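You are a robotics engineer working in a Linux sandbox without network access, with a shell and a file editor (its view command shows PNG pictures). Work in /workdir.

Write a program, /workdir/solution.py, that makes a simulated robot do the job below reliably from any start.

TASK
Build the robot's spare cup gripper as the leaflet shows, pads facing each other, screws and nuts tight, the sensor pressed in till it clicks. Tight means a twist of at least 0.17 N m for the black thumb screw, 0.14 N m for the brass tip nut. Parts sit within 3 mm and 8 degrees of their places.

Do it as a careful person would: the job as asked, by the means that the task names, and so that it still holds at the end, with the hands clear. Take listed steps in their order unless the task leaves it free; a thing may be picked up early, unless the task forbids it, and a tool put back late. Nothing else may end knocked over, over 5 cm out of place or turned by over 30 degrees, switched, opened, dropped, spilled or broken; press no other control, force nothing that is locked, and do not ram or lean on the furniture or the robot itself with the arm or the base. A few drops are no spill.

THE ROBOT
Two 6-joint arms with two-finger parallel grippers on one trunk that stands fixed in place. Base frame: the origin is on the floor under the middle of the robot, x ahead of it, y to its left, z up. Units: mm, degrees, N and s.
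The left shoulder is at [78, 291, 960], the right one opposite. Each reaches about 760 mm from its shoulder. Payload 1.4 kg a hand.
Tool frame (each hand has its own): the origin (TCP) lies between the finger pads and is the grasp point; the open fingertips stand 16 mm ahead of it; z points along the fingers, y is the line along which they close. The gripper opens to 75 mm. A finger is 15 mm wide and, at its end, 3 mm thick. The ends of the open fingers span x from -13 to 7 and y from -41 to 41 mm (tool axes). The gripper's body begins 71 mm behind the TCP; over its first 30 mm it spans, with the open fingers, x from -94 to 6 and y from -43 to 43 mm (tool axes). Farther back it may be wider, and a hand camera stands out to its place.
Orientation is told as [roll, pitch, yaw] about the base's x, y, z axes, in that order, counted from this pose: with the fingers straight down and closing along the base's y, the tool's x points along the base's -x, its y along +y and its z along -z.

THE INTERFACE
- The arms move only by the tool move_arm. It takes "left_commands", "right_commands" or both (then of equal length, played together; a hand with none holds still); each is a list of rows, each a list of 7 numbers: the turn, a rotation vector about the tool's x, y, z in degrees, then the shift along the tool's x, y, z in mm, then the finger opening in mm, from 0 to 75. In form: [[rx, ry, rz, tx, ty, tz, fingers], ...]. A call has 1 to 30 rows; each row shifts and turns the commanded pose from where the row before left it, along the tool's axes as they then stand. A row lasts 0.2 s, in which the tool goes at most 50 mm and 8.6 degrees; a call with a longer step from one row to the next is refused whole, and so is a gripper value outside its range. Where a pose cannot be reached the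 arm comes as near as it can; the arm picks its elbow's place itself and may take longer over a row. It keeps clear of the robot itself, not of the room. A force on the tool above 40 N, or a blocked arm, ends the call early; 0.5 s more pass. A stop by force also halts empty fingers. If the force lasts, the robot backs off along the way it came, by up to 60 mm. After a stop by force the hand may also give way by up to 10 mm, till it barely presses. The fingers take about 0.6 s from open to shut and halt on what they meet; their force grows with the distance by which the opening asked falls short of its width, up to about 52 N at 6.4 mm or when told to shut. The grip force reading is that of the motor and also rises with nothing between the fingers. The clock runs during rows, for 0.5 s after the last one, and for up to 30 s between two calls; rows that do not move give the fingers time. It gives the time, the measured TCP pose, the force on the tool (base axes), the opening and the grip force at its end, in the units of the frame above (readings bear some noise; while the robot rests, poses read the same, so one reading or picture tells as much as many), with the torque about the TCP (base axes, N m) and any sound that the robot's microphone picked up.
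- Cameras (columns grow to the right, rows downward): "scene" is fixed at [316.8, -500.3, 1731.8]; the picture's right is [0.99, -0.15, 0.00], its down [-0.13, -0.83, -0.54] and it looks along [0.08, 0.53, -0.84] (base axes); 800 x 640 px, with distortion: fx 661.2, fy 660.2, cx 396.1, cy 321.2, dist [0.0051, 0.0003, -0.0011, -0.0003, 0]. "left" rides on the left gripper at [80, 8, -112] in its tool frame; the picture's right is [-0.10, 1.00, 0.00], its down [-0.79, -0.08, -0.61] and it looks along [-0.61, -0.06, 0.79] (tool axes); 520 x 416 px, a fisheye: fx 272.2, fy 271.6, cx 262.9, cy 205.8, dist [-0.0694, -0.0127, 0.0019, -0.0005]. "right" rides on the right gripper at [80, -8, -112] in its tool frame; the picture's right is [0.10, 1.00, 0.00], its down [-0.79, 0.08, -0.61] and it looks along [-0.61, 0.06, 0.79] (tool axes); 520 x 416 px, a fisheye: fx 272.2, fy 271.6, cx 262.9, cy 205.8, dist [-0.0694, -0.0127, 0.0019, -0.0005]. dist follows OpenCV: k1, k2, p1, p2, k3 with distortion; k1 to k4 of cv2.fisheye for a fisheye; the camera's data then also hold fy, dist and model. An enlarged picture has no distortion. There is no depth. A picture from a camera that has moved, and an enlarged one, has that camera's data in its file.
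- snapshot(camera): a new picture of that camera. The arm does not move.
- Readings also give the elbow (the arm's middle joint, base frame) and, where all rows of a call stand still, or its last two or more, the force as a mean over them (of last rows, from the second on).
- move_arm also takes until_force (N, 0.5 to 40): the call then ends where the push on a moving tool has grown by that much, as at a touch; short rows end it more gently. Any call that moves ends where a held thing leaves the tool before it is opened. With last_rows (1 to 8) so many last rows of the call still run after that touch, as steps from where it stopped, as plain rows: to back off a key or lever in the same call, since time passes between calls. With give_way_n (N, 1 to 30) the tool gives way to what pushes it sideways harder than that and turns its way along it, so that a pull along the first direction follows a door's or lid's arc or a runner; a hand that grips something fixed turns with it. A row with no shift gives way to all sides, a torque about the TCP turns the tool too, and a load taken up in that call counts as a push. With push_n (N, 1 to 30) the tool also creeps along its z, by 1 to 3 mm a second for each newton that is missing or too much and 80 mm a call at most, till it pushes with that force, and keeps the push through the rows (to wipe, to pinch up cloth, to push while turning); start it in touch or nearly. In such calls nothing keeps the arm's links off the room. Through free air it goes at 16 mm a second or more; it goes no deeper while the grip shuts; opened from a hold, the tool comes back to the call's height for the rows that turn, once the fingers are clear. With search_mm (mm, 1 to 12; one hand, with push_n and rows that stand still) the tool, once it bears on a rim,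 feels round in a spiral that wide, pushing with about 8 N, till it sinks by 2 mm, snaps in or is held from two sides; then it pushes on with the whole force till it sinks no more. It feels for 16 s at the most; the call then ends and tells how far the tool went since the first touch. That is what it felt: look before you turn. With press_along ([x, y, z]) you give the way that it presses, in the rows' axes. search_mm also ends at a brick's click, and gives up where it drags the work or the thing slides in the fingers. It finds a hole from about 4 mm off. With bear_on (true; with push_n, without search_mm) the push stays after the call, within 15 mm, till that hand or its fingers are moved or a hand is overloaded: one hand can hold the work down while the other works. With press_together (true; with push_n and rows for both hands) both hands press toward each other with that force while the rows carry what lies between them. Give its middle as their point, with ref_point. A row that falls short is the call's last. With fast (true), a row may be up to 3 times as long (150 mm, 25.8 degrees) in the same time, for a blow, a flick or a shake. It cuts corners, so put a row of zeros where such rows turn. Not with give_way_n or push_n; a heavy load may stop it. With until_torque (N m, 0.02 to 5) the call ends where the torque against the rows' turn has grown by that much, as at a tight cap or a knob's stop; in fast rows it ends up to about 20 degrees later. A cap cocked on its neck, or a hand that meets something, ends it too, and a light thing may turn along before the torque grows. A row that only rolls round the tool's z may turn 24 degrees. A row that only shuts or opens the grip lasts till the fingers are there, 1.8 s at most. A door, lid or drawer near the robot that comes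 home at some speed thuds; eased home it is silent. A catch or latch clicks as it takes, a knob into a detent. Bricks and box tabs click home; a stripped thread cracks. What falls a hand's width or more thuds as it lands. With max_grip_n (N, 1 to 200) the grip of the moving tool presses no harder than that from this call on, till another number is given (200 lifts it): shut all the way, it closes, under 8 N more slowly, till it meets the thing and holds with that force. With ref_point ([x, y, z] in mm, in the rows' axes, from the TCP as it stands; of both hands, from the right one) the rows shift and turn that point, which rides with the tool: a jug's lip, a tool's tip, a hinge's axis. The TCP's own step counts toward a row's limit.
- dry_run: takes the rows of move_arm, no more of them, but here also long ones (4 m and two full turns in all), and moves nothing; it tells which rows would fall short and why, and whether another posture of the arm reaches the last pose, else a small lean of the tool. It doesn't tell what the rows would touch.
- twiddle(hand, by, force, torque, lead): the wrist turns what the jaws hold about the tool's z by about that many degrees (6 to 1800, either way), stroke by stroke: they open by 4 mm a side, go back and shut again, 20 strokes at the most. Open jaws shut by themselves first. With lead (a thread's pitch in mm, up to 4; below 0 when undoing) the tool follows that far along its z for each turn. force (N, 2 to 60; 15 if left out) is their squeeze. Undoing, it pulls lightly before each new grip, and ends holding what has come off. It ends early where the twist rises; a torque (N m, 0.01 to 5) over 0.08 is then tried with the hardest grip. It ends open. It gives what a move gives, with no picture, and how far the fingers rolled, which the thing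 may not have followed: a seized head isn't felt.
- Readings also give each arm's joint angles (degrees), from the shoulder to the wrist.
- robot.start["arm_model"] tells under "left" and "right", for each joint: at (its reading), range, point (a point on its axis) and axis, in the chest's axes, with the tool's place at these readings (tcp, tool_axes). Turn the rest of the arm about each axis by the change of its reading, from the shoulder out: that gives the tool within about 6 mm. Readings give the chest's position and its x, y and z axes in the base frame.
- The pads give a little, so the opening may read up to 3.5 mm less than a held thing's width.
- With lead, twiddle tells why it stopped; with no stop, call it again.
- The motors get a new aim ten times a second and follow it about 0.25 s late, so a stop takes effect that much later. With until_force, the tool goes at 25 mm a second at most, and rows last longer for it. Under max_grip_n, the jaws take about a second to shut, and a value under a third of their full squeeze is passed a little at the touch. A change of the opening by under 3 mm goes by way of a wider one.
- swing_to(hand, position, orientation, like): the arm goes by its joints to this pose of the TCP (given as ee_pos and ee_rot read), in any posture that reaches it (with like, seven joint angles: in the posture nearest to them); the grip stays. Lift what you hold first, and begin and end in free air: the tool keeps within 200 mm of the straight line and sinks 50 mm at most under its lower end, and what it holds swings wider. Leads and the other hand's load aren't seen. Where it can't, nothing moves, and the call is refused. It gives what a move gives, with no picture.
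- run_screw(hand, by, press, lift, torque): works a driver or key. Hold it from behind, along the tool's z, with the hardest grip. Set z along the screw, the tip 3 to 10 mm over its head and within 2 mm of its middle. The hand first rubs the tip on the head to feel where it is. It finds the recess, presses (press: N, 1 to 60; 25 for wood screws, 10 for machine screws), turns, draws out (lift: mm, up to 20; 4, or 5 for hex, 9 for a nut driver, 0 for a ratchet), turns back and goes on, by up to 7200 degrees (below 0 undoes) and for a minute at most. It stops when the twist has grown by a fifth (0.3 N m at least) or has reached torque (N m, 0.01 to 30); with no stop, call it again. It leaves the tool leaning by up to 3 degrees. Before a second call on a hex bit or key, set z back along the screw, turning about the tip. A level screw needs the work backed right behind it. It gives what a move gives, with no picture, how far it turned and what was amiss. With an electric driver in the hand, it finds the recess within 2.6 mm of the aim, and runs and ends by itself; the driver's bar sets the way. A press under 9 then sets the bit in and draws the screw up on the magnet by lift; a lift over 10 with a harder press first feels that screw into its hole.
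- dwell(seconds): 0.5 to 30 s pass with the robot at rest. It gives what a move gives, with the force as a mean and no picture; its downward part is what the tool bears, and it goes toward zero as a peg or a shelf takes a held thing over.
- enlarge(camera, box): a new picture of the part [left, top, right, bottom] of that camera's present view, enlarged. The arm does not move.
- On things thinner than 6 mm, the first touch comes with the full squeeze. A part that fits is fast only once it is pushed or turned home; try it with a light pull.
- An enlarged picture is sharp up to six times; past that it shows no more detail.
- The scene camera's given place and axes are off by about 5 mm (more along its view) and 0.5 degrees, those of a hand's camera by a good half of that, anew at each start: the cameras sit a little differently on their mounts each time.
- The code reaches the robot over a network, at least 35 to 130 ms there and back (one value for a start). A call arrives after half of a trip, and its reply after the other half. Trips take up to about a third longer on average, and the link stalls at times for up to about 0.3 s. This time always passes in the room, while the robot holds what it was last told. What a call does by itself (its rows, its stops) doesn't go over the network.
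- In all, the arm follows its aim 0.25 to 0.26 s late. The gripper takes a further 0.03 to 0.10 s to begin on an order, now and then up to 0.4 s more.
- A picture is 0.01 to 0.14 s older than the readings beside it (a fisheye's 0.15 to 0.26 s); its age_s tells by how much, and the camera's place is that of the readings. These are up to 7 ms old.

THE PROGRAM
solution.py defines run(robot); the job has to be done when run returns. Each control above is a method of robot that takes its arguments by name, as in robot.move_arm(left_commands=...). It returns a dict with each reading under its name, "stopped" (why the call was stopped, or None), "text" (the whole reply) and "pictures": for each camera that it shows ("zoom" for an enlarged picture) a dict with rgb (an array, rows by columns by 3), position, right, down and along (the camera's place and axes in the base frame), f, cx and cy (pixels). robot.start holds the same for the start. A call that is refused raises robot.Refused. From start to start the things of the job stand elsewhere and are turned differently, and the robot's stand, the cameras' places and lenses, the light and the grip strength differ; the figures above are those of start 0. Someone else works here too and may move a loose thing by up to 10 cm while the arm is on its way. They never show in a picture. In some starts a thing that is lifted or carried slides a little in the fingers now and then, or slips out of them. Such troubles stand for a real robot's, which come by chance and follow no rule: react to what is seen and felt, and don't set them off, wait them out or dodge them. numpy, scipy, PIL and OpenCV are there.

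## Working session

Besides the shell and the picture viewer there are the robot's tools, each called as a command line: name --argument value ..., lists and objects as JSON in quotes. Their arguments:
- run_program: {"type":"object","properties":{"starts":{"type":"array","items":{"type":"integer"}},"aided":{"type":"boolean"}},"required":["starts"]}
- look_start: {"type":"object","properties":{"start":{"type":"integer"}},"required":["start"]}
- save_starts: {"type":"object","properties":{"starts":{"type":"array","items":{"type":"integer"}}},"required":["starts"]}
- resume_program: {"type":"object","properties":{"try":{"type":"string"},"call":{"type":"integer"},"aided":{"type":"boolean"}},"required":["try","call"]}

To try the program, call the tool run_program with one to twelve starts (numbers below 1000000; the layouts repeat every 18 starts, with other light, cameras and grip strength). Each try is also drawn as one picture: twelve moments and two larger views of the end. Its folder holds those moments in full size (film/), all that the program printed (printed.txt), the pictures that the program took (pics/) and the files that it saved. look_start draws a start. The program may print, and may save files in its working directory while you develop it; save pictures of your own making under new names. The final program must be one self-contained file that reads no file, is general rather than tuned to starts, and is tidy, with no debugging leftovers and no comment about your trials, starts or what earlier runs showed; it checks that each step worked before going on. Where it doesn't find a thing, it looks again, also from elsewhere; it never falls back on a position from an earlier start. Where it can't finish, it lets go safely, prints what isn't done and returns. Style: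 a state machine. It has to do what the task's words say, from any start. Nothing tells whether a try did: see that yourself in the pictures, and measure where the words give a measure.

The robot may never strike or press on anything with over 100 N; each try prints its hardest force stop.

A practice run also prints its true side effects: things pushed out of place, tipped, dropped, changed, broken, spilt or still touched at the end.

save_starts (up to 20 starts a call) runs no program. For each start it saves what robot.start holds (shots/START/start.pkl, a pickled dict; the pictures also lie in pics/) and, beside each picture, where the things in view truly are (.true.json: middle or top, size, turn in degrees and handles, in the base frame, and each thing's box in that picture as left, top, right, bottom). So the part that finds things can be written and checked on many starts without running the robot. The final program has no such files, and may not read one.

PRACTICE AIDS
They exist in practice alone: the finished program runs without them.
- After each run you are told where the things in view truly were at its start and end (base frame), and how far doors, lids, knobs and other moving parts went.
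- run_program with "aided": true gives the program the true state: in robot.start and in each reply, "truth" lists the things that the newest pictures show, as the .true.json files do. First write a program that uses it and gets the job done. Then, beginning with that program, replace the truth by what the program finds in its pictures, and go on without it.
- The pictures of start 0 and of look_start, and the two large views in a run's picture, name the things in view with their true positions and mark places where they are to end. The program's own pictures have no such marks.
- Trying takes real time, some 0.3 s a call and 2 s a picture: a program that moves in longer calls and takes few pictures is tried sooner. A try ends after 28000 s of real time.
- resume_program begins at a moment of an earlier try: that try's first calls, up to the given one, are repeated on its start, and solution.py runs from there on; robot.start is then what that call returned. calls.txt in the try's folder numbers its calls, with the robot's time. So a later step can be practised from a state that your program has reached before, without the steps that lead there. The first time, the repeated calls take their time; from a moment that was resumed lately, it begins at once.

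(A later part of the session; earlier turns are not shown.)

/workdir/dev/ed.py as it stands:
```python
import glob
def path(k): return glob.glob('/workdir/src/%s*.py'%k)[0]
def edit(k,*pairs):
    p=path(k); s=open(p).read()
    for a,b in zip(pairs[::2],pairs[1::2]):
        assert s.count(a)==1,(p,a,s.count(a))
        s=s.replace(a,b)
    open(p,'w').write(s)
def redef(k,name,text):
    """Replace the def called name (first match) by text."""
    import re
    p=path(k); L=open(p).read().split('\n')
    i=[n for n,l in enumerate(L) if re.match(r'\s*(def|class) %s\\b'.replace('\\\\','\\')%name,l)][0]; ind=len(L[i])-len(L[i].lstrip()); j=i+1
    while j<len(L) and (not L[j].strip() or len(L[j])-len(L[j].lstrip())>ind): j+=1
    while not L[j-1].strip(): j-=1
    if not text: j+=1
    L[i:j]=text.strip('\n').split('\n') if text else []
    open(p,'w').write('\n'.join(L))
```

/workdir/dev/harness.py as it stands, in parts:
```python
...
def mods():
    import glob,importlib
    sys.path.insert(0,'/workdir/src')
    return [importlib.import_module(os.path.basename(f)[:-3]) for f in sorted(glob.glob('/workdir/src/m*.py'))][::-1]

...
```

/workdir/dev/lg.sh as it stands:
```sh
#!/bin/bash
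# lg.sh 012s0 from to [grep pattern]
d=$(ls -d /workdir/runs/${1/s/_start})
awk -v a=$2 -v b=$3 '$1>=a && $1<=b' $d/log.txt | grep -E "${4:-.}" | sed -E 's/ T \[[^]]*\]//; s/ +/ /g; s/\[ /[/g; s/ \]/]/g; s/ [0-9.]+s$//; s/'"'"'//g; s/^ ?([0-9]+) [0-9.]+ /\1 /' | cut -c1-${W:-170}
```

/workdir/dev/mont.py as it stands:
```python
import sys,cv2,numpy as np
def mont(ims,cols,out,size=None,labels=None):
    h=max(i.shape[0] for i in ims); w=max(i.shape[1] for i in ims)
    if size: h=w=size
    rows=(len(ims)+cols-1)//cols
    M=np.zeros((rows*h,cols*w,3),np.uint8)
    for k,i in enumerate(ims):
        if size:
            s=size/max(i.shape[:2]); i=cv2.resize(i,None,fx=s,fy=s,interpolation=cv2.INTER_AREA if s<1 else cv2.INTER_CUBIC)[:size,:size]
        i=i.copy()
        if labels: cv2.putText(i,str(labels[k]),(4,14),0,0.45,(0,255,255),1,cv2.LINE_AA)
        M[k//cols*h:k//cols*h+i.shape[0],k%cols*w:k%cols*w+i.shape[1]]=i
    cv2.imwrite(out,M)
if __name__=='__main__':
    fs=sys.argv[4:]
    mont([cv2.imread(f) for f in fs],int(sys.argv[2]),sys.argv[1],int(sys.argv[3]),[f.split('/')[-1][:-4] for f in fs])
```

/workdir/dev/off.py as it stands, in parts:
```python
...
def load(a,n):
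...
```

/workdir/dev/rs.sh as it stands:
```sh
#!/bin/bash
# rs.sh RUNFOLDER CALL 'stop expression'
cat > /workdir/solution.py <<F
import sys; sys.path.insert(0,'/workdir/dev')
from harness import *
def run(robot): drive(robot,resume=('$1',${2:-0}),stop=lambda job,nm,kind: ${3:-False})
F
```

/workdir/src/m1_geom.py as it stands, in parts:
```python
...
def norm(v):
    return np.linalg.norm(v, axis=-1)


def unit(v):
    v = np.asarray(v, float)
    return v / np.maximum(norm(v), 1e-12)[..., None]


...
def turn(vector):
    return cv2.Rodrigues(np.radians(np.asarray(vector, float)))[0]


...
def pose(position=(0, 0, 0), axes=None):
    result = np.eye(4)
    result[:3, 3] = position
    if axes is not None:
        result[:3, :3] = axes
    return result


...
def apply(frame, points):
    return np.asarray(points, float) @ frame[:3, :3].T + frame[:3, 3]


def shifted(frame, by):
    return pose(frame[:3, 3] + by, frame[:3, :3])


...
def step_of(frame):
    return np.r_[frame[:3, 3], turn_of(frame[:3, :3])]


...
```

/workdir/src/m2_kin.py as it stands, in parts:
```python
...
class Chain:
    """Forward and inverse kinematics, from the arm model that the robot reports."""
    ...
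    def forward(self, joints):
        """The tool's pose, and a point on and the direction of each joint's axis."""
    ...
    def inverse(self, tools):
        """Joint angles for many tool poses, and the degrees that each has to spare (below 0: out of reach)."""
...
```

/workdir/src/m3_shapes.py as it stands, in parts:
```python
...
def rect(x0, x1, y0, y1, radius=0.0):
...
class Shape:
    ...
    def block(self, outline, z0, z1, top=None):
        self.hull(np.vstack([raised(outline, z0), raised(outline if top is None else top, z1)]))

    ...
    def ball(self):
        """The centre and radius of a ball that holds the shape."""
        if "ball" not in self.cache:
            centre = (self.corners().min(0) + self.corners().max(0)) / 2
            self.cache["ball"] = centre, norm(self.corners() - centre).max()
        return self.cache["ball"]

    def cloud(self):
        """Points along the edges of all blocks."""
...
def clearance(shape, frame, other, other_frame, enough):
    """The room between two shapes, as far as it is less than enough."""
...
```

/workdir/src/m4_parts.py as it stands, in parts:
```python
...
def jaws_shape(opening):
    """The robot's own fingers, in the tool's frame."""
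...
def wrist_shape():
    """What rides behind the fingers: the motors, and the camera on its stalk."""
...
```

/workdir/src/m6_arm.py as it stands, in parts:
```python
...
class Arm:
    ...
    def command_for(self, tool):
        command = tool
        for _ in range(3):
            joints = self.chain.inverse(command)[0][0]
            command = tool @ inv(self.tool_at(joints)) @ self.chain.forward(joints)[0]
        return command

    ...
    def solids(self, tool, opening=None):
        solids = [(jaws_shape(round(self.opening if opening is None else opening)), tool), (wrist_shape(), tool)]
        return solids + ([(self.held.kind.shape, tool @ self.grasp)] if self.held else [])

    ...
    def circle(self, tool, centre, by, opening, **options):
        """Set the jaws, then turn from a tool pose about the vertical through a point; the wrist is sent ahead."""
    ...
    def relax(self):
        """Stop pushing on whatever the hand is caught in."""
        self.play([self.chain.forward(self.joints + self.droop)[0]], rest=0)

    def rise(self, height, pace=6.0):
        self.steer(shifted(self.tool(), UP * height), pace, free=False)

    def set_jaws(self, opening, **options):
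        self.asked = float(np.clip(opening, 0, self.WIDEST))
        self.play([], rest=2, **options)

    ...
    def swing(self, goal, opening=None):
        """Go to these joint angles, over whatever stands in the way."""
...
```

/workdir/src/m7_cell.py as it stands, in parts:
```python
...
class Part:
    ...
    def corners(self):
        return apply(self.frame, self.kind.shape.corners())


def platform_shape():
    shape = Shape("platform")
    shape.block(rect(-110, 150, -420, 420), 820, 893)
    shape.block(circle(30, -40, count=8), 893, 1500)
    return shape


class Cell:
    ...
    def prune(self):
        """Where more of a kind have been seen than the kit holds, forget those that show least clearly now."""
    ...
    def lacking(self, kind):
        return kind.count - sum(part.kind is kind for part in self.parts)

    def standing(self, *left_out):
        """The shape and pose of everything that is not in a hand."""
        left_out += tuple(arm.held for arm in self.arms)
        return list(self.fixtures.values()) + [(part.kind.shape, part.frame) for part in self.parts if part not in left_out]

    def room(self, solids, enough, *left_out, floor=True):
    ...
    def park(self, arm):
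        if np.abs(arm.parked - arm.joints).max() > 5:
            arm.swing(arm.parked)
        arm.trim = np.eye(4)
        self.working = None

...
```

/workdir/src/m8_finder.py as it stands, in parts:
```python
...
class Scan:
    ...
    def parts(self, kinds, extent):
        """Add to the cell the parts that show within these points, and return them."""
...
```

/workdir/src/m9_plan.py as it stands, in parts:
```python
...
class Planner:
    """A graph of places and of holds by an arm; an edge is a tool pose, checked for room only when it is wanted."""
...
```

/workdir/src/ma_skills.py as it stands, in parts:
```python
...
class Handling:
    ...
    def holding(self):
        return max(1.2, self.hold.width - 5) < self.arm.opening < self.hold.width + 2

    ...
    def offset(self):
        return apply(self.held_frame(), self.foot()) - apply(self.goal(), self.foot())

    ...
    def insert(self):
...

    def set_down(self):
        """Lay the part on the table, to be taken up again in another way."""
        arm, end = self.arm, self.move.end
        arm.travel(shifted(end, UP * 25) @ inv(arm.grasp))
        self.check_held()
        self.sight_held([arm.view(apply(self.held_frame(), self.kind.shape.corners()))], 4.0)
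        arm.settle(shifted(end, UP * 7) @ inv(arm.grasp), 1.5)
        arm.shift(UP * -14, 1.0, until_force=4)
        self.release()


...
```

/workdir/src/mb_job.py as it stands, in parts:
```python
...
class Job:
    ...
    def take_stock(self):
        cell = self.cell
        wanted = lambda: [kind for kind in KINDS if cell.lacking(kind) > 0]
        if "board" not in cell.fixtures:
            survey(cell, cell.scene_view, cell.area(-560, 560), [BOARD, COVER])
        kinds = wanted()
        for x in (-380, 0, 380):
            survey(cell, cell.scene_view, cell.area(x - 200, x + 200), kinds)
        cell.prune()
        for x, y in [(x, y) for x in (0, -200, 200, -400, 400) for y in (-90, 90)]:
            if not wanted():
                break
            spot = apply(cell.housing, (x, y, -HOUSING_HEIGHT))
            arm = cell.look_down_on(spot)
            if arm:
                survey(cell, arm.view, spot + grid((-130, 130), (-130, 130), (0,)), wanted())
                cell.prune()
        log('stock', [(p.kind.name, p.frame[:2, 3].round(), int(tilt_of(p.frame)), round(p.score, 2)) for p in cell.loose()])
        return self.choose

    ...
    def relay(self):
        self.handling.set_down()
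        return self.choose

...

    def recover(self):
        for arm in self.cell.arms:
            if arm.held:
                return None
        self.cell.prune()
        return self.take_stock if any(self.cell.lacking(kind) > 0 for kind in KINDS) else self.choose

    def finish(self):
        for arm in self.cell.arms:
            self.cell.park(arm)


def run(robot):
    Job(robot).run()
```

```bash
cd /workdir && W=170 dev/lg.sh 025s104 874 892; OMP_NUM_THREADS=1 python dev/sf.py 025s104 4 400 870:890
```

```text
874 fit housing sight_work<sight_seat [(l, 873)] score 0.89 n 353 d [-0.74 -0.23 0.37 -0.12 -0.01 0.08]
874 fit jaw rack search_along<sight_tower [(l, 873), (s, 874)] score 0.72 n 521 d [0.14 0.21 0.25 -0.14 0.04 -0.16]
874 fit finger let_go<enter [(l, 873), (s, 874)] score 0.74 n 411 d [0.1 0.07 -0.09 0.1 0.09 0.57]
874 SEATED finger 0.74 [-0.59 -0.4 0.16 0.12 -0.06 0.4]
874 STATE choose real 721
874 PLAN finger left cost 0.6 lean 10.000000000000028 True
874 STATE pick finger real 721
875 l 12 swing<travel [198.2 358.7 829.4] F [-0.6 0.3 0.1] op 36.4 0.0 
876 l 1 settle<travel [200.5 360.3 831.8] F [-0.7 -0.4 -1.6] op 36.4 0.2 
877 fit finger fit_resting<identify [(l, 877)] score 0.84 n 184 d [-0.24 -0.26 0.04 0.19 -0.12 0.47]
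877 fit finger fit_resting<identify [(l, 877)] score 0.84 n 152 d [-0.35 -0.44 0.1 0.19 -0.1 0.45]
877 fit tip plate fit_resting<identify [(l, 877)] score 0.30 n 115 d [-5.82 -2.62 0.1 0.06 -0.03 0.21]
877 fit finger refit<recognise [(l, 877)] score 0.84 n 184 d [0.02 0.02 0. 0.02 -0.03 0.02]
878 l 1 settle<pick [199.5 362.1 821.2] F [-0.3 -1. 0.8] op 36.4 0.2 
879 l 2 settle<pick [200.5 361.5 814.9] F [-0.2 0.5 1.3] op 36.4 0.1 left hand out of reach, approached as far as the arm can: row 1 (row 1: the arm would meet the robots
880 l 2 settle<pick [201.5 361.7 814.5] F [-1.3 0.3 1.1] op 36.4 0.1 left hand out of reach, approached as far as the arm can: row 1 (row 1: the arm would meet the robots
881 l 2 settle<pick [201.5 361.7 814.5] F [-0.7 0.6 0.7] op 36.4 0.0 left hand out of reach, approached as far as the arm can: row 1 (row 1: the arm would meet the robots
882 l 2 settle<pick [201.5 361.7 814.5] F [-1. -0.2 1.] op 36.4 0.0 left hand out of reach, approached as far as the arm can: row 1 (row 1: the arm would meet the robots 
883 fit finger refit<pick [(l, 883)] score 0.79 n 257 d [-1.4 -0.51 -0.6 -0.24 0.12 0.24]
884 l 2 settle<pick [201.6 361.7 814.5] F [0.1 0.3 1.1] op 36.4 0.1 left hand out of reach, approached as far as the arm can: row 1 (row 1: the arm would meet the robots 
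885 l 2 settle<pick [201.6 361.7 814.5] F [-0.9 0.2 0.4] op 36.4 0.1 left hand out of reach, approached as far as the arm can: row 1 (row 1: the arm would meet the robots
886 l 2 settle<pick [201.6 361.7 814.5] F [-1. -0.1 1.] op 36.4 0.1 left hand out of reach, approached as far as the arm can: row 1 (row 1: the arm would meet the robots 
887 l 2 settle<pick [201.6 361.7 814.5] F [-0.3 0.2 -0.5] op 36.4 0.1 left hand out of reach, approached as far as the arm can: row 1 (row 1: the arm would meet the robot
887 astray [-2.75 -2. 21.21 0.12 -0.34 -0.66]
888 l 2 set_jaws<pick [201.8 361.7 814.] F [-0.5 0.7 0.5] op 0.0 40.7 {max_grip_n: 200} 
889 l 2 set_jaws<pick [202. 361.6 814.4] F [1.6 -0.3 -0.6] op 36.0 0.0 
890 l 3 pick<pick [203.1 362.4 851.4] F [0.2 -0.1 -1.3] op 36.0 0.2 
890 SETBACK the jaws did not close on the finger
890 STATE recover finger real 734
890 STATE choose real 734
890 PLAN finger left cost 0.6 lean 10.000000000000028 True
890 STATE pick finger real 734
891 l 4 swing<travel [198.6 364.6 831.8] F [-0.3 -0.7 0.6] op 36.0 0.2 
892 l 1 settle<travel [196.6 364.5 828.4] F [0.3 -0.2 1.2] op 36.0 0.0 
```

View /workdir/view/m.png

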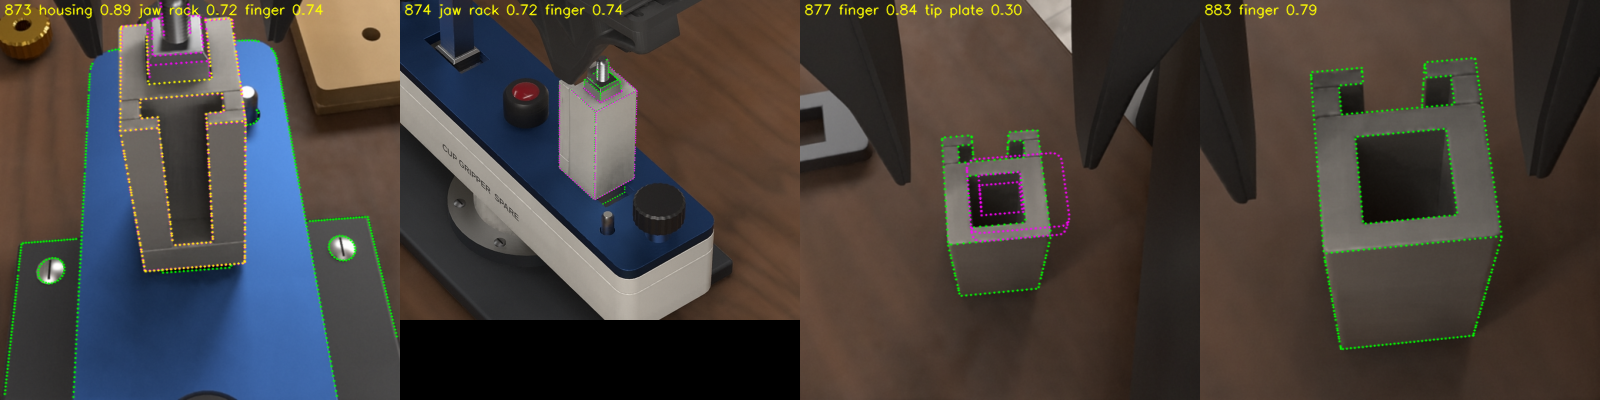

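```bash
cd /workdir && grep -h "out of reach" runs/0*/log.txt | sed -E 's/.*(left|right) hand out of reach/\1/; s/[0-9]+/N/g' | sort | uniq -c | sort -rn | cut -c1-600 | head -8; cat > dev/d_x.py <<'E'
from off import *
job,nm,R=load('025s104',874)
h=job.handling; T=h.arm.command_for(h.move.start@h.hold.tool); print(T, h.arm.chain.inverse(T))
q=h.arm.chain.inverse(m.shifted(T,m.UP*21))[0][0]; print(h.arm.chain.forward(q)[1])
import pickle
s=pickle.load(open('/workdir/shots/0/start.pkl','rb')); print([k for k in s]); print(s['arm_model']['left'].keys())
E
OMP_NUM_THREADS=1 python dev/d_x.py
```

```text
    226 left, approached as far as the arm can: row N (row N: the arm would meet the robot's body; short by N.N mm and N.N degrees)
[[ -0.26   0.96  -0.01 201.13]
 [  0.95   0.26   0.17 360.04]
 [  0.17   0.03  -0.99 794.1 ]
 [  0.     0.     0.     1.  ]] (array([[  3.7 ,  -3.98, 159.73,  25.58,  99.68, -70.77]]), array([15.27]))
[[  59.9   300.1   919.1 ]
 [  79.83  298.78  960.  ]
 [  34.85  301.69 1220.17]
 [ 216.59  289.91 1045.72]
 [ 254.23  287.51  970.75]
 [ 214.47  296.02  936.95]]
['stopped', 'text', 'clock', 'left_ee_pos', 'left_ee_rot', 'left_force', 'left_wrist_torque', 'left_opening', 'left_gripper_force', 'left_joint angles', 'left_elbow', 'right_ee_pos', 'right_ee_rot', 'right_force', 'right_wrist_torque', 'right_opening', 'right_gripper_force', 'right_joint angles', 'right_elbow', 'chest position', 'chest axes', 'pictures', 'arm_model']
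dict_keys(['at', 'range', 'point', 'axis', 'slides', 'tcp', 'tool_axes'])
```

View /workdir/runs/025_start104/film.png

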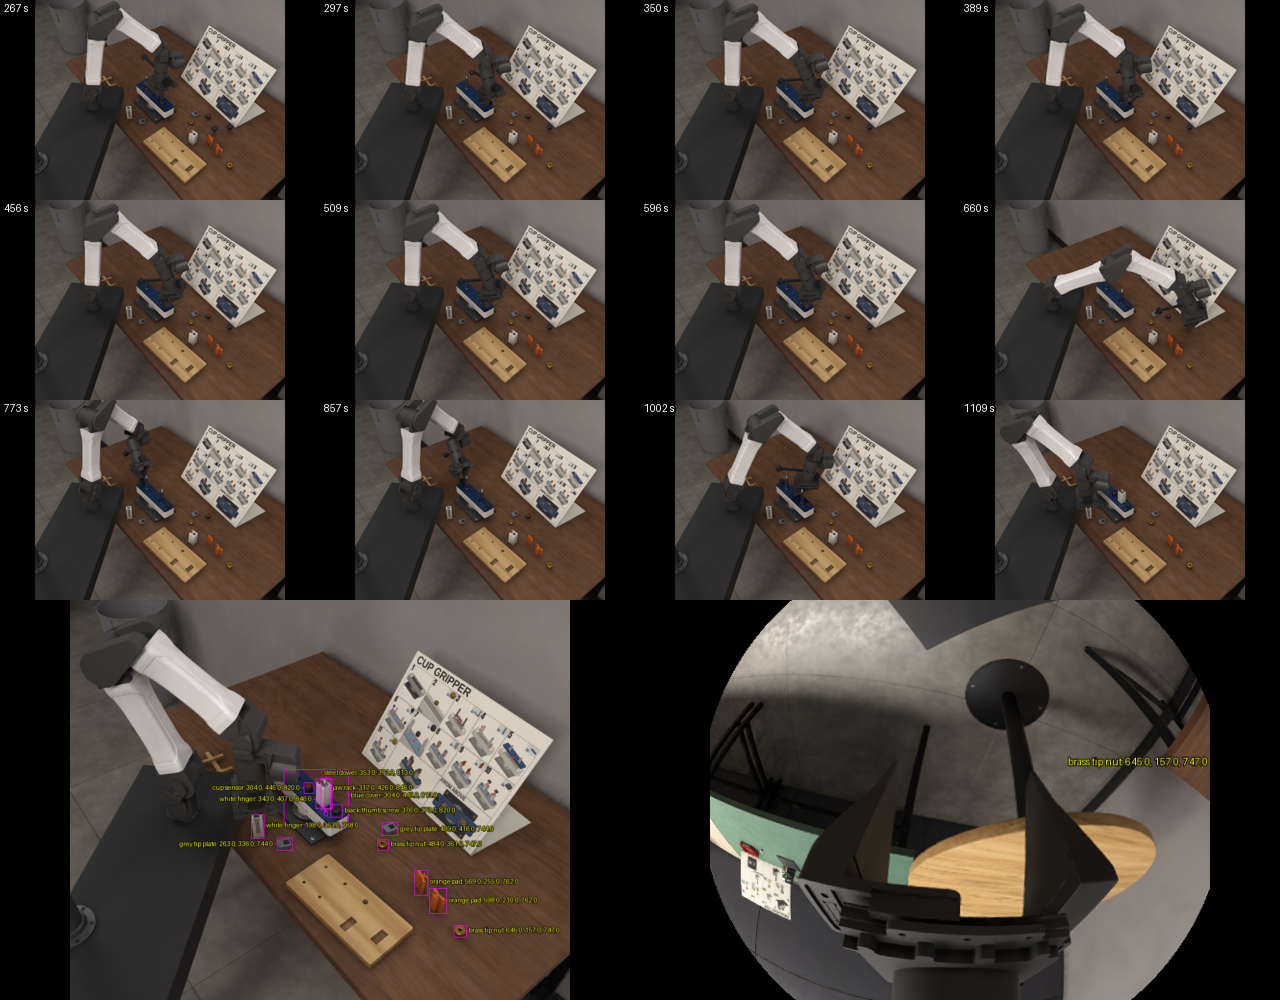

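```bash
cd /workdir && cat > solution.py <<'E'
import sys; sys.path.insert(0,'/workdir/dev')
from harness import *
def run(robot):
    m=mods()[0]; cell=m.Cell(robot); rng=np.random.default_rng(1); out=[]
    for arm in cell.arms:
        arm.swing(np.array([0,20,90,70,90,0.])); 
    for k in range(260):
        arm=cell.arms[k%2]; b=arm.chain.base
        while True:
            h=rng.uniform(-75,125)*(1 if arm.side=='left' else -1)
            R=m.turn((0,0,h))@m.turn((0,-rng.uniform(-25,30),0))@m.turn((rng.uniform(-30,30),0,0))@m.turn((0,0,rng.uniform(-105,105)))@m.FINGERS_DOWN
            z=rng.uniform(755,880); d=m.turn((0,0,h))[:,0]
            P=[m.pose((*(b+d*r)[:2],z),R) for r in np.arange(330,100,-10)]
            sp=arm.chain.inverse(P)[1]
            if sp[0]>8 and cell.room(arm.solids(P[0],40),40,floor=False)>=40: break
        q0=arm.chain.inverse(P[0])[0][0]; qa=arm.joints.copy(); qa[0]=q0[0]
        way=[arm.chain.forward(q)[0] for q in list(np.linspace(arm.joints,qa,4)[1:])+list(np.linspace(qa,q0,4)[1:-1])]+P
        rows=[];A=arm.aim
        for B in way:
            v=m.step_of(m.inv(A)@B); rows.append([*map(float,v[3:]),*map(float,v[:3]),40.]); A=B
        try: t=robot.dry_run(**{arm.side+'_commands':rows})['text']
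        except robot.Refused as e: t='REF '+str(e)
        out.append((arm.side,way,t))
    pickle.dump((out,robot.start['arm_model'],robot.start['chest position']),open('dry.pkl','wb'))
E
```

```text
(no output)
```

run_program --starts '[0]' --aided true

```text
start 0: the program ran to its end; ended at 21 s after 263 calls; force stops 0; side effects: none; picture: runs/026_start0/film.png
truly, at the start (base frame, mm): brass pinion middle [582.0, 383.0, 745.0], turned 159.0 degrees; blue cover middle [380.0, 412.0, 755.0], turned -108.0 degrees; jaw rack middle [506.0, 322.0, 786.0], turned -5.0 degrees; steel dowel middle [345.0, -47.0, 759.0], turned -90.0 degrees; white finger middle [602.0, -27.0, 768.0], turned -149.0 degrees; orange pad middle [590.0, -313.0, 762.0], turned 102.0 degrees; grey tip plate middle [343.0, 100.0, 744.0], turned -174.0 degrees; jaw rack middle [589.0, 526.0, 786.0], turned 101.0 degrees; steel dowel middle [344.0, -97.0, 759.0], turned -90.0 degrees; white finger middle [579.0, -192.0, 768.0], turned -102.0 degrees; orange pad middle [515.0, -313.0, 762.0], turned 151.0 degrees; grey tip plate middle [387.0, 27.0, 744.0], turned -143.0 degrees; cup sensor middle [587.0, 118.0, 750.0], turned -161.0 degrees; black thumb screw middle [589.0, 227.0, 758.0], turned 81.0 degrees; brass tip nut middle [573.0, -100.0, 747.0], turned -66.0 degrees; black thumb screw middle [472.0, -29.0, 758.0], turned 167.0 degrees
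truly, at the end (base frame, mm): brass pinion middle [582.0, 383.0, 745.0], turned 159.0 degrees; blue cover middle [380.0, 412.0, 755.0], turned -108.0 degrees; jaw rack middle [506.0, 322.0, 786.0], turned -5.0 degrees; steel dowel middle [345.0, -47.0, 759.0], turned -90.0 degrees; white finger middle [602.0, -27.0, 768.0], turned -149.0 degrees; orange pad middle [590.0, -313.0, 762.0], turned 102.0 degrees; grey tip plate middle [343.0, 100.0, 744.0], turned -174.0 degrees; jaw rack middle [589.0, 526.0, 786.0], turned 101.0 degrees; steel dowel middle [344.0, -97.0, 759.0], turned -90.0 degrees; white finger middle [579.0, -192.0, 768.0], turned -102.0 degrees; orange pad middle [515.0, -313.0, 762.0], turned 151.0 degrees; grey tip plate middle [387.0, 27.0, 744.0], turned -143.0 degrees; cup sensor middle [587.0, 118.0, 750.0], turned -161.0 degrees; black thumb screw middle [589.0, 227.0, 758.0], turned 81.0 degrees; brass tip nut middle [573.0, -100.0, 747.0], turned -66.0 degrees; black thumb screw middle [472.0, -29.0, 758.0], turned 167.0 degrees
```

```bash
cd /workdir && cat > dev/d_dry.py <<'E'
from off import *
import re,collections
out,model,chest=pickle.load(open('/workdir/runs/026_start0/dry.pkl','rb'))
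print(out[0][2][:900]); print(collections.Counter(re.sub(r'[0-9.]+','N',(re.findall(r'row \d+: ([^;]*);',t) or [t[:50]])[0]) for _,_,t in out))
E
OMP_NUM_THREADS=1 python dev/d_dry.py
```

```text
left hand would fall short: row 17, 18, 19, 20, 21, 22, 23, 24, 25, 26, 27, 28 (row 17: the arm would meet the robot's body; short by 13.0 mm and 0.0 degrees; no clear posture reaches the last pose from here)
Counter({"the arm would meet the robot's body": 256, 'every row is in reach': 4})
```

```bash
cd /workdir && cat > dev/d_dry.py <<'E'
from off import *
import re,collections
out,model,chest=pickle.load(open('/workdir/runs/026_start0/dry.pkl','rb'))
ch={s:m.Chain(model[s],np.array(chest)) for s in model if s in('left','right')}
D=[]
for side,way,t in out:
    g=re.findall(r'row (\d+): [^;]*; short by ([0-9.]+)',t)
    if not g: continue
    k,d=int(g[0][0])-1,float(g[0][1])
    if k<=5: continue
    u=m.unit((way[k-1]-way[k])[:3,3]); D.append((side,m.shifted(way[k],u*d)))
print(len(D))
pickle.dump(D,open('/workdir/dev/dryD.pkl','wb'))
im=np.full((700,1400,3),30,np.uint8)
for side,T in D:
    for sh,col in((m.jaws_shape(40),(0,200,0)),(m.wrist_shape(),(0,120,255))):
        P=m.apply(T,sh.cloud()); P[:,1]=abs(P[:,1])
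        for p in P[(P[:,2]>850)&(P[:,2]<893)]: cv2.circle(im,(int(p[0]*2+150),int(1200-p[1]*2)),0,col,-1)
        for p in P[(P[:,1]<400)]: cv2.circle(im,(int(p[0]*2+700),int(2150-p[2]*2)),0,col,-1)
cv2.rectangle(im,(0,1200-840),(450,700),(255,255,255)); cv2.rectangle(im,(800,2150-1786),(1000,2150-1640),(255,255,255))
cv2.imwrite('/workdir/view/m.png',im)
r=np.array([[m.clearance(s,T,m.platform_shape(),np.eye(4),60) for s in (m.jaws_shape(40),m.wrist_shape())] for _,T in D]); print(np.percentile(r.min(1),[0,5,25,50,75,90,95,100]))
E
OMP_NUM_THREADS=1 python dev/d_dry.py
```

```text
256
[-36.32 -24.79   2.46  11.08  19.22  24.71  27.22  36.65]
```

View /workdir/view/m.png

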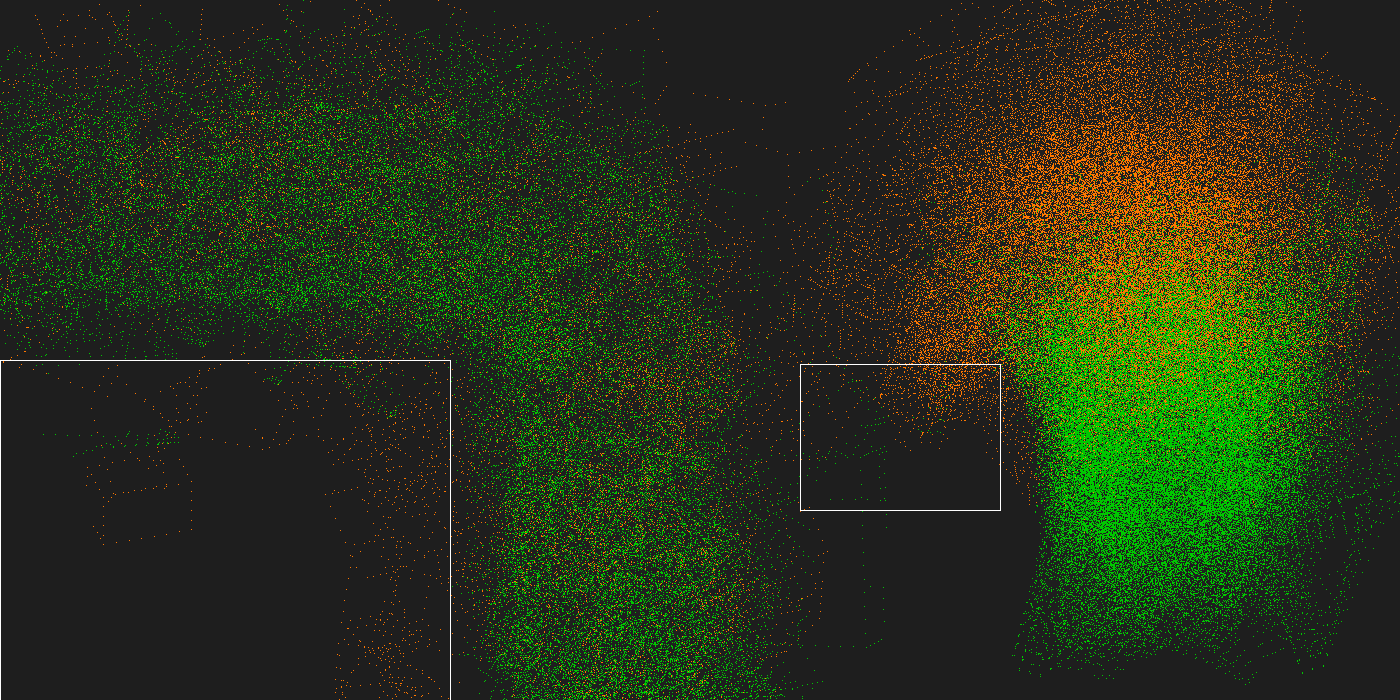

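```bash
cd /workdir && cat > dev/d_dry2.py <<'E'
from off import *
from scipy.optimize import least_squares
D=pickle.load(open('/workdir/dev/dryD.pkl','rb')); T=np.array([t for _,t in D])
def res(p,n):
    x1,y1,z0,z1=150,p[0],p[1],p[2]; S=p[3:].reshape(-1,3)
    if n: S=np.vstack([np.linspace(a,b,12) for a,b in zip(S,S[1:])])
    C=np.einsum('nij,kj->nki',T[:,:3,:3],np.c_[S[:,0],0*S[:,0],S[:,1]])+T[:,None,:3,3]
    d=np.stack([C[...,0]-x1,abs(C[...,1])-y1,np.maximum(C[...,2]-z1,z0-C[...,2])],-1)
    return (norm(np.maximum(d,0))+np.minimum(d.max(-1),0)-S[:,2]).min(1)
for n,S in ((1,[0,0,40,-44,-140,50]),(1,[-44,0,60,-44,-140,60]),(0,[0,0,40,-30,-50,55,-44,-90,70,-44,-150,55]),(1,[0,0,40,-44,-80,70,-44,-150,55])):
    r=least_squares(res,np.r_[420,820,893,S],args=(n,),loss='soft_l1',f_scale=1); print(n,r.x.round(1),np.percentile(res(r.x,n),[0,5,25,50,75,95,100]))
E
OMP_NUM_THREADS=1 python dev/d_dry2.py
```

```text
1 [417.6 830.1 850.2 -19.3 -20.7  68.6 -30.9 -73.6  85.2] [-36.24 -18.63  -4.55   0.03   3.82  24.39  70.54]
1 [417.6 829.7 850.3 -19.3 -20.5  68.6 -30.8 -73.6  85.2] [-36.12 -18.61  -4.59   0.06   3.8   24.38  70.51]
0 [ 417.7  814.   853.1  -20.2  -15.    66.8 -130.3  -95.6   23.8  -30.3  -72.    84.6  -31.  -132.5   21.7] [-39.35 -18.2   -4.68  -0.     3.32  24.26  71.19]
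1 [ 417.6  829.6  850.3  -19.3  -20.4   68.6  -30.8  -73.6   85.2  -19.8 -142.    33.1] [-36.11 -18.61  -4.6    0.06   3.79  24.38  70.51]
```

```bash
cd /workdir/dev && python - <<'E'
from ed import *
redef('m7','room','''
    def room(self, solids, enough, *left_out, floor=True):
        """The room round some solids, as far as it is less than enough; the robot keeps a margin round its platform."""
        room, things = enough, self.standing(*left_out) + [(platform_shape(26), np.eye(4))]
        centres = np.array([apply(frame, shape.ball()[0]) for shape, frame in things])
        radii = np.array([shape.ball()[1] for shape, _ in things])
        for shape, frame in solids:
            if floor:
                room = min(room, apply(frame, shape.corners())[:, 2].min() - TABLE)
            centre, radius = shape.ball()
            for k in np.flatnonzero(norm(centres - apply(frame, centre)) < radii + radius + room):
                room = min(room, clearance(shape, frame, *things[k], max(room, 1.0)))
        return room
''')
redef('m7','platform_shape','''
@functools.lru_cache(None)
def platform_shape(margin=0):
    shape = Shape("platform")
    shape.block(rect(-110, 150 + margin, -420 - margin, 420 + margin), 820 - margin, 893 + margin)
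    shape.block(circle(30 + margin, -40, count=8), 893, 1500)
    return shape
''')
E
```

```text
(no output)
```

resume_program --try "024_start104" --call 807 --aided true

```text
start 104: the program crashed; ended at 973 s after 0 calls; force stops 0; side effects: none; picture: runs/027_start104/film.png
truly, at the start (base frame, mm): brass pinion middle [375.0, 558.0, 745.0], turned 25.0 degrees; blue cover middle [40.0, 576.0, 755.0], turned -51.0 degrees; jaw rack middle [152.0, 675.0, 786.0], turned -91.0 degrees; steel dowel middle [326.0, 227.0, 759.0], turned -41.0 degrees; white finger middle [200.0, 363.0, 768.0], turned 106.0 degrees; orange pad middle [569.0, 255.0, 762.0], turned 23.0 degrees; grey tip plate middle [499.0, 416.0, 744.0], turned 36.0 degrees; jaw rack middle [345.0, 603.0, 786.0], turned 45.0 degrees; steel dowel middle [364.0, 194.0, 759.0], turned -41.0 degrees; white finger middle [495.0, 259.0, 768.0], turned -36.0 degrees; orange pad middle [598.0, 210.0, 762.0], turned -143.0 degrees; grey tip plate middle [263.0, 336.0, 744.0], turned 22.0 degrees; cup sensor middle [559.0, 404.0, 750.0], turned 53.0 degrees; black thumb screw middle [585.0, 320.0, 758.0], turned -54.0 degrees; brass tip nut middle [484.0, 361.0, 747.0], turned -48.0 degrees; black thumb screw middle [651.0, 338.0, 758.0], turned 101.0 degrees
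truly, at the end (base frame, mm): brass pinion middle [304.0, 445.0, 805.0], turned 45.0 degrees; blue cover middle [304.0, 445.0, 813.0], turned 135.0 degrees; jaw rack middle [316.0, 426.0, 846.0], turned -45.0 degrees; steel dowel middle [353.0, 373.0, 813.0], turned -123.0 degrees; white finger middle [200.0, 363.0, 768.0], turned 106.0 degrees; orange pad middle [569.0, 255.0, 762.0], turned 23.0 degrees; grey tip plate middle [499.0, 416.0, 744.0], turned 36.0 degrees; jaw rack middle [292.0, 464.0, 846.0], turned 135.0 degrees; steel dowel middle [255.0, 519.0, 813.0], turned 46.0 degrees; white finger middle [495.0, 259.0, 768.0], turned -36.0 degrees; orange pad middle [598.0, 210.0, 762.0], turned -143.0 degrees; grey tip plate middle [263.0, 336.0, 744.0], turned 22.0 degrees; cup sensor middle [559.0, 404.0, 750.0], turned 53.0 degrees; black thumb screw middle [376.0, 373.0, 820.0], turned -139.0 degrees; brass tip nut middle [484.0, 361.0, 747.0], turned -48.0 degrees; black thumb screw middle [232.0, 518.0, 820.0], turned 63.0 degrees
Traceback (most recent call last):
  File "solution.py", line 4, in run
    m=mods()[0]; cell=m.Cell(robot); rng=np.random.default_rng(1); out=[]
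                      ~~~~~~^^^^^^^
  File "/workdir/src/m7_cell.py", line 36, in __init__
    self.arms = [Arm(self, side) for side in ("left", "right")]
                 ~~~^^^^^^^^^^^^
  File "/workdir/src/m6_arm.py", line 45, in __init__
    self.lens = start["pictures"][side]
                ~~~~~~~~~~~~~~~~~^^^^^^
KeyError: 'left'
```

```bash
cd /workdir; W=200 dev/lg.sh 027s104 0 2900 "WIND|HEIGHT|STROKES|heard|rror|PLAN|DIP|SETB|SEATED|SUNK|centre |NO H" | cut -c1-110
```

```text
awk: fatal: cannot open file `/workdir/runs/027_start104/log.txt' for reading: No such file or directory
```

```bash
cd /workdir && dev/rs.sh 024_start104 807 "False"
```

```text
(no output)
```

resume_program --try "024_start104" --call 807 --aided true

```text
start 104: the program ran to its end; ended at 996 s after 15 calls; force stops 0; side effects: none; picture: runs/028_start104/film.png
truly, at the start (base frame, mm): brass pinion middle [375.0, 558.0, 745.0], turned 25.0 degrees; blue cover middle [40.0, 576.0, 755.0], turned -51.0 degrees; jaw rack middle [152.0, 675.0, 786.0], turned -91.0 degrees; steel dowel middle [326.0, 227.0, 759.0], turned -41.0 degrees; white finger middle [200.0, 363.0, 768.0], turned 106.0 degrees; orange pad middle [569.0, 255.0, 762.0], turned 23.0 degrees; grey tip plate middle [499.0, 416.0, 744.0], turned 36.0 degrees; jaw rack middle [345.0, 603.0, 786.0], turned 45.0 degrees; steel dowel middle [364.0, 194.0, 759.0], turned -41.0 degrees; white finger middle [495.0, 259.0, 768.0], turned -36.0 degrees; orange pad middle [598.0, 210.0, 762.0], turned -143.0 degrees; grey tip plate middle [263.0, 336.0, 744.0], turned 22.0 degrees; cup sensor middle [559.0, 404.0, 750.0], turned 53.0 degrees; black thumb screw middle [585.0, 320.0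, 758.0], turned -54.0 degrees; brass tip nut middle [484.0, 361.0, 747.0], turned -48.0 degrees; black thumb screw middle [651.0, 338.0, 758.0], turned 101.0 degrees
truly, at the end (base frame, mm): blue cover middle [304.0, 445.0, 813.0], turned 135.0 degrees; jaw rack middle [316.0, 426.0, 846.0], turned -45.0 degrees; steel dowel middle [353.0, 373.0, 813.0], turned -123.0 degrees; white finger middle [200.0, 363.0, 768.0], turned 106.0 degrees; orange pad middle [569.0, 255.0, 762.0], turned 23.0 degrees; grey tip plate middle [499.0, 416.0, 744.0], turned 36.0 degrees; jaw rack middle [292.0, 464.0, 846.0], turned 135.0 degrees; steel dowel middle [255.0, 519.0, 813.0], turned 46.0 degrees; white finger middle [495.0, 259.0, 768.0], turned -36.0 degrees; orange pad middle [598.0, 210.0, 762.0], turned -143.0 degrees; grey tip plate middle [263.0, 336.0, 744.0], turned 22.0 degrees; cup sensor middle [573.0, 429.0, 750.0], turned -137.0 degrees; black thumb screw middle [376.0, 373.0, 820.0], turned -139.0 degrees; brass tip nut middle [484.0, 361.0, 747.0], turned -48.0 degrees; black thumb screw middle [232.0, 518.0, 820.0], turned 63.0 degrees; brass tip nut middle [645.0, 157.0, 747.0], turned 78.0 degrees
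Setback: the left arm was stopped on its way: stopped in row 14 (left hand): the held thing left the tool; the commanded pose is now the measured one
seated 8 real 21
```

```bash
cd /workdir; W=200 dev/lg.sh 028s104 0 2900 "WIND|HEIGHT|STROKES|heard|rror|PLAN|DIP|SETB|SEATED|SUNK|centre |NO H" | cut -c1-110
```

```text
822 l 27 swing<travel [471.7 422.6 952.9] F [-2.1 -0.2 -1.3] op 0.0 45.2 heard: thud | stopped in row 14 (left
822 SETBACK the left arm was stopped on its way: stopped in row 14 (left hand): the held thing left the tool; 
```

```bash
cd /workdir/dev && W=150 ./lg.sh 028s104 817 830 | grep -v fit; python - <<'E'
from ed import *
redef('mb','recover','''
    def recover(self):
        """Free the hand, whatever went wrong, and see what lies where now."""
        handling = self.handling
        if handling and handling.arm.held:
            if handling.holding():
                return self.put_back
            handling.give_up_part()
        self.cell.prune()
        return self.take_stock if any(self.cell.lacking(kind) > 0 for kind in KINDS) else self.choose

    def put_back(self):
        self.handling.put_back()
        return self.choose
''')
edit('mb','''        if "board" not in cell.fixtures:
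            survey''','''        for arm in cell.arms:
            cell.park(arm)
        if "board" not in cell.fixtures:
            survey''')
edit('ma','''    def set_down(self):
        """Lay the part on the table, to be taken up again in another way."""
        arm, end = self.arm, self.move.end
''','''    def give_up_part(self):
        """The part has fallen: it has to be found anew."""
        self.cell.parts.remove(self.part)
        self.arm.held = None
        self.arm.set_jaws(self.hold.width + Planner.SIDE_ROOM)

    def put_back(self):
        if self.seat and norm(self.offset()[:2]) < 15:
            self.arm.relax()
            self.arm.rise(max(self.seat.entries[0] + 12 - self.offset()[2], 1), 3.0)
        self.set_down(self.move.start)

    def set_down(self, end):
        """Lay the part down, to be taken up again in another way."""
        arm = self.arm
''')
edit('mb','self.handling.set_down()','self.handling.set_down(self.handling.move.end)')
E
```

```text
817 l 1 settle<pick [556. 407.8 763.8] F [-0.2 0.3 -1.9] op 33.7 0.0 
818 l 1 settle<pick [556.5 408. 765.5] F [-0.5 0.1 -1.2] op 33.7 0.1 
819 l 1 settle<pick [557.2 406.9 765.] F [3.1 1.3 -1.7] op 33.7 0.0 
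819 astray [-0.28 -0.62 -0.9 0.52 0.25 0.1]
820 l 2 set_jaws<pick [558.7 407.4 765.8] F [-0.5 0.1 -0.4] op 20.3 58.7 {max_grip_n: 200} 
821 l 9 rise<pick [559.6 406.5 796.8] F [-0.5 -0.5 -0.7] op 20.3 58.8 
821 STATE insert sensor real 17
822 l 27 swing<travel [471.7 422.6 952.9] F [-2.1 -0.2 -1.3] op 0.0 45.2 heard: thud | stopped in row 14 (left hand): the held thing left the tool; th
822 SETBACK the left arm was stopped on its way: stopped in row 14 (left hand): the held thing left the tool; the commanded pose is now the measured o
822 STATE recover sensor real 21
```

resume_program --try "024_start104" --call 807 --aided true

```text
start 104: the program ran to its end; ended at 1213 s after 224 calls; force stops 0; side effects: none; picture: runs/029_start104/film.png
truly, at the start (base frame, mm): brass pinion middle [375.0, 558.0, 745.0], turned 25.0 degrees; blue cover middle [40.0, 576.0, 755.0], turned -51.0 degrees; jaw rack middle [152.0, 675.0, 786.0], turned -91.0 degrees; steel dowel middle [326.0, 227.0, 759.0], turned -41.0 degrees; white finger middle [200.0, 363.0, 768.0], turned 106.0 degrees; orange pad middle [569.0, 255.0, 762.0], turned 23.0 degrees; grey tip plate middle [499.0, 416.0, 744.0], turned 36.0 degrees; jaw rack middle [345.0, 603.0, 786.0], turned 45.0 degrees; steel dowel middle [364.0, 194.0, 759.0], turned -41.0 degrees; white finger middle [495.0, 259.0, 768.0], turned -36.0 degrees; orange pad middle [598.0, 210.0, 762.0], turned -143.0 degrees; grey tip plate middle [263.0, 336.0, 744.0], turned 22.0 degrees; cup sensor middle [559.0, 404.0, 750.0], turned 53.0 degrees; black thumb screw middle [585.0, 320.0, 758.0], turned -54.0 degrees; brass tip nut middle [484.0, 361.0, 747.0], turned -48.0 degrees; black thumb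 screw middle [651.0, 338.0, 758.0], turned 101.0 degrees
truly, at the end (base frame, mm): blue cover middle [304.0, 445.0, 813.0], turned 135.0 degrees; jaw rack middle [316.0, 426.0, 846.0], turned -45.0 degrees; steel dowel middle [353.0, 373.0, 813.0], turned -123.0 degrees; white finger middle [200.0, 363.0, 768.0], turned 106.0 degrees; orange pad middle [569.0, 255.0, 762.0], turned 23.0 degrees; grey tip plate middle [499.0, 416.0, 744.0], turned 36.0 degrees; jaw rack middle [292.0, 464.0, 846.0], turned 135.0 degrees; steel dowel middle [255.0, 519.0, 813.0], turned 46.0 degrees; white finger middle [342.0, 407.0, 846.0], turned -43.0 degrees; orange pad middle [598.0, 210.0, 762.0], turned -143.0 degrees; grey tip plate middle [263.0, 336.0, 744.0], turned 22.0 degrees; cup sensor middle [304.0, 445.0, 820.0], turned 5.0 degrees; black thumb screw middle [376.0, 373.0, 820.0], turned -139.0 degrees; brass tip nut middle [484.0, 361.0, 747.0], turned -48.0 degrees; black thumb screw middle [232.0, 518.0, 820.0], turned 63.0 degrees; brass tip nut middle [645.0, 157.0, 747.0], turned 78.0 degrees
Setback: the sensor does not click
Setback: the sensor slipped out of the jaws
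Setback: the sensor does not click
Setback: no arm can bring the finger to its seat
Setback: no arm can bring the finger to its seat
Setback: no arm can bring the finger to its seat
Setback: no arm can bring the finger to its seat
seated 10 real 303
```

```bash
cd /workdir; W=200 dev/lg.sh 029s104 0 2900 "WIND|HEIGHT|STROKES|heard|rror|PLAN|DIP|SETB|SEATED|SUNK|centre |NO H" | cut -c1-110
```

```text
841 DIP 0 5 [-0.16 -0.36 2.86 0.02 0.23 -0.09] [1.5 1.8 9.4]
842 SUNK [-0.19 0.22 2.47] [2.4 1.6 15.2]
846 SETBACK the sensor does not click
856 PLAN sensor left cost 2.3 lean 10.000000000000028 True
869 SETBACK the sensor slipped out of the jaws
877 PLAN sensor left cost 7.1 lean 50.0 False
897 PLAN sensor left cost 1.1 lean 8.537736562175269e-07 True
917 DIP 0 5 [0.05 0.07 1.37 -0.12 -0.23 0.07] [2.1 1.8 10.2]
918 SUNK [-0.03 0.08 0.99] [-1.1 1.4 12.8]
922 SETBACK the sensor does not click
931 PLAN sensor left cost 1.1 lean 8.537736562175269e-07 True
954 l 6 sink<enter [300.8 449.9 833.4] F [0.8 1.2 11.1] op 20.5 59.2 {until_force: 16} heard: snap
956 DIP 0 5 [-0.15 0.08 0.34 0.01 0.04 0.08] [0.8 1.2 11.1]
957 SUNK [-0.19 -0.22 0.12] [2.1 1.8 15.6]
962 SEATED sensor 0.68 [0.04 0.07 0.3 0.35 0.16 0.37]
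962 PLAN finger left cost 0.4 lean 10.000000000000028 True
992 DIP 0 75 [-0.16 -0.86 70.87 0.27 0.02 -1.01] [-0.7 -0.1 0.8]
1005 DIP 0 63 [-0.3 0.28 57.52 -0.16 0.28 0.23] [1.1 0.1 -0.1]
1006 SUNK [-1.12 -0.32 -0.49] [0.9 0.2 11.3]
1009 centre 1.1253374574129957
1013 centre 1.1260899379613112
1017 centre 1.0240934695160837
1021 centre 1.0230392372978394
1025 centre 0.9964026143708732
1031 SEATED finger 0.73 [0.53 0.34 0.34 0.19 0.02 0.74]
1031 SETBACK no arm can bring the finger to its seat
1031 SETBACK no arm can bring the finger to its seat
1031 SETBACK no arm can bring the finger to its seat
1031 SETBACK no arm can bring the finger to its seat
```

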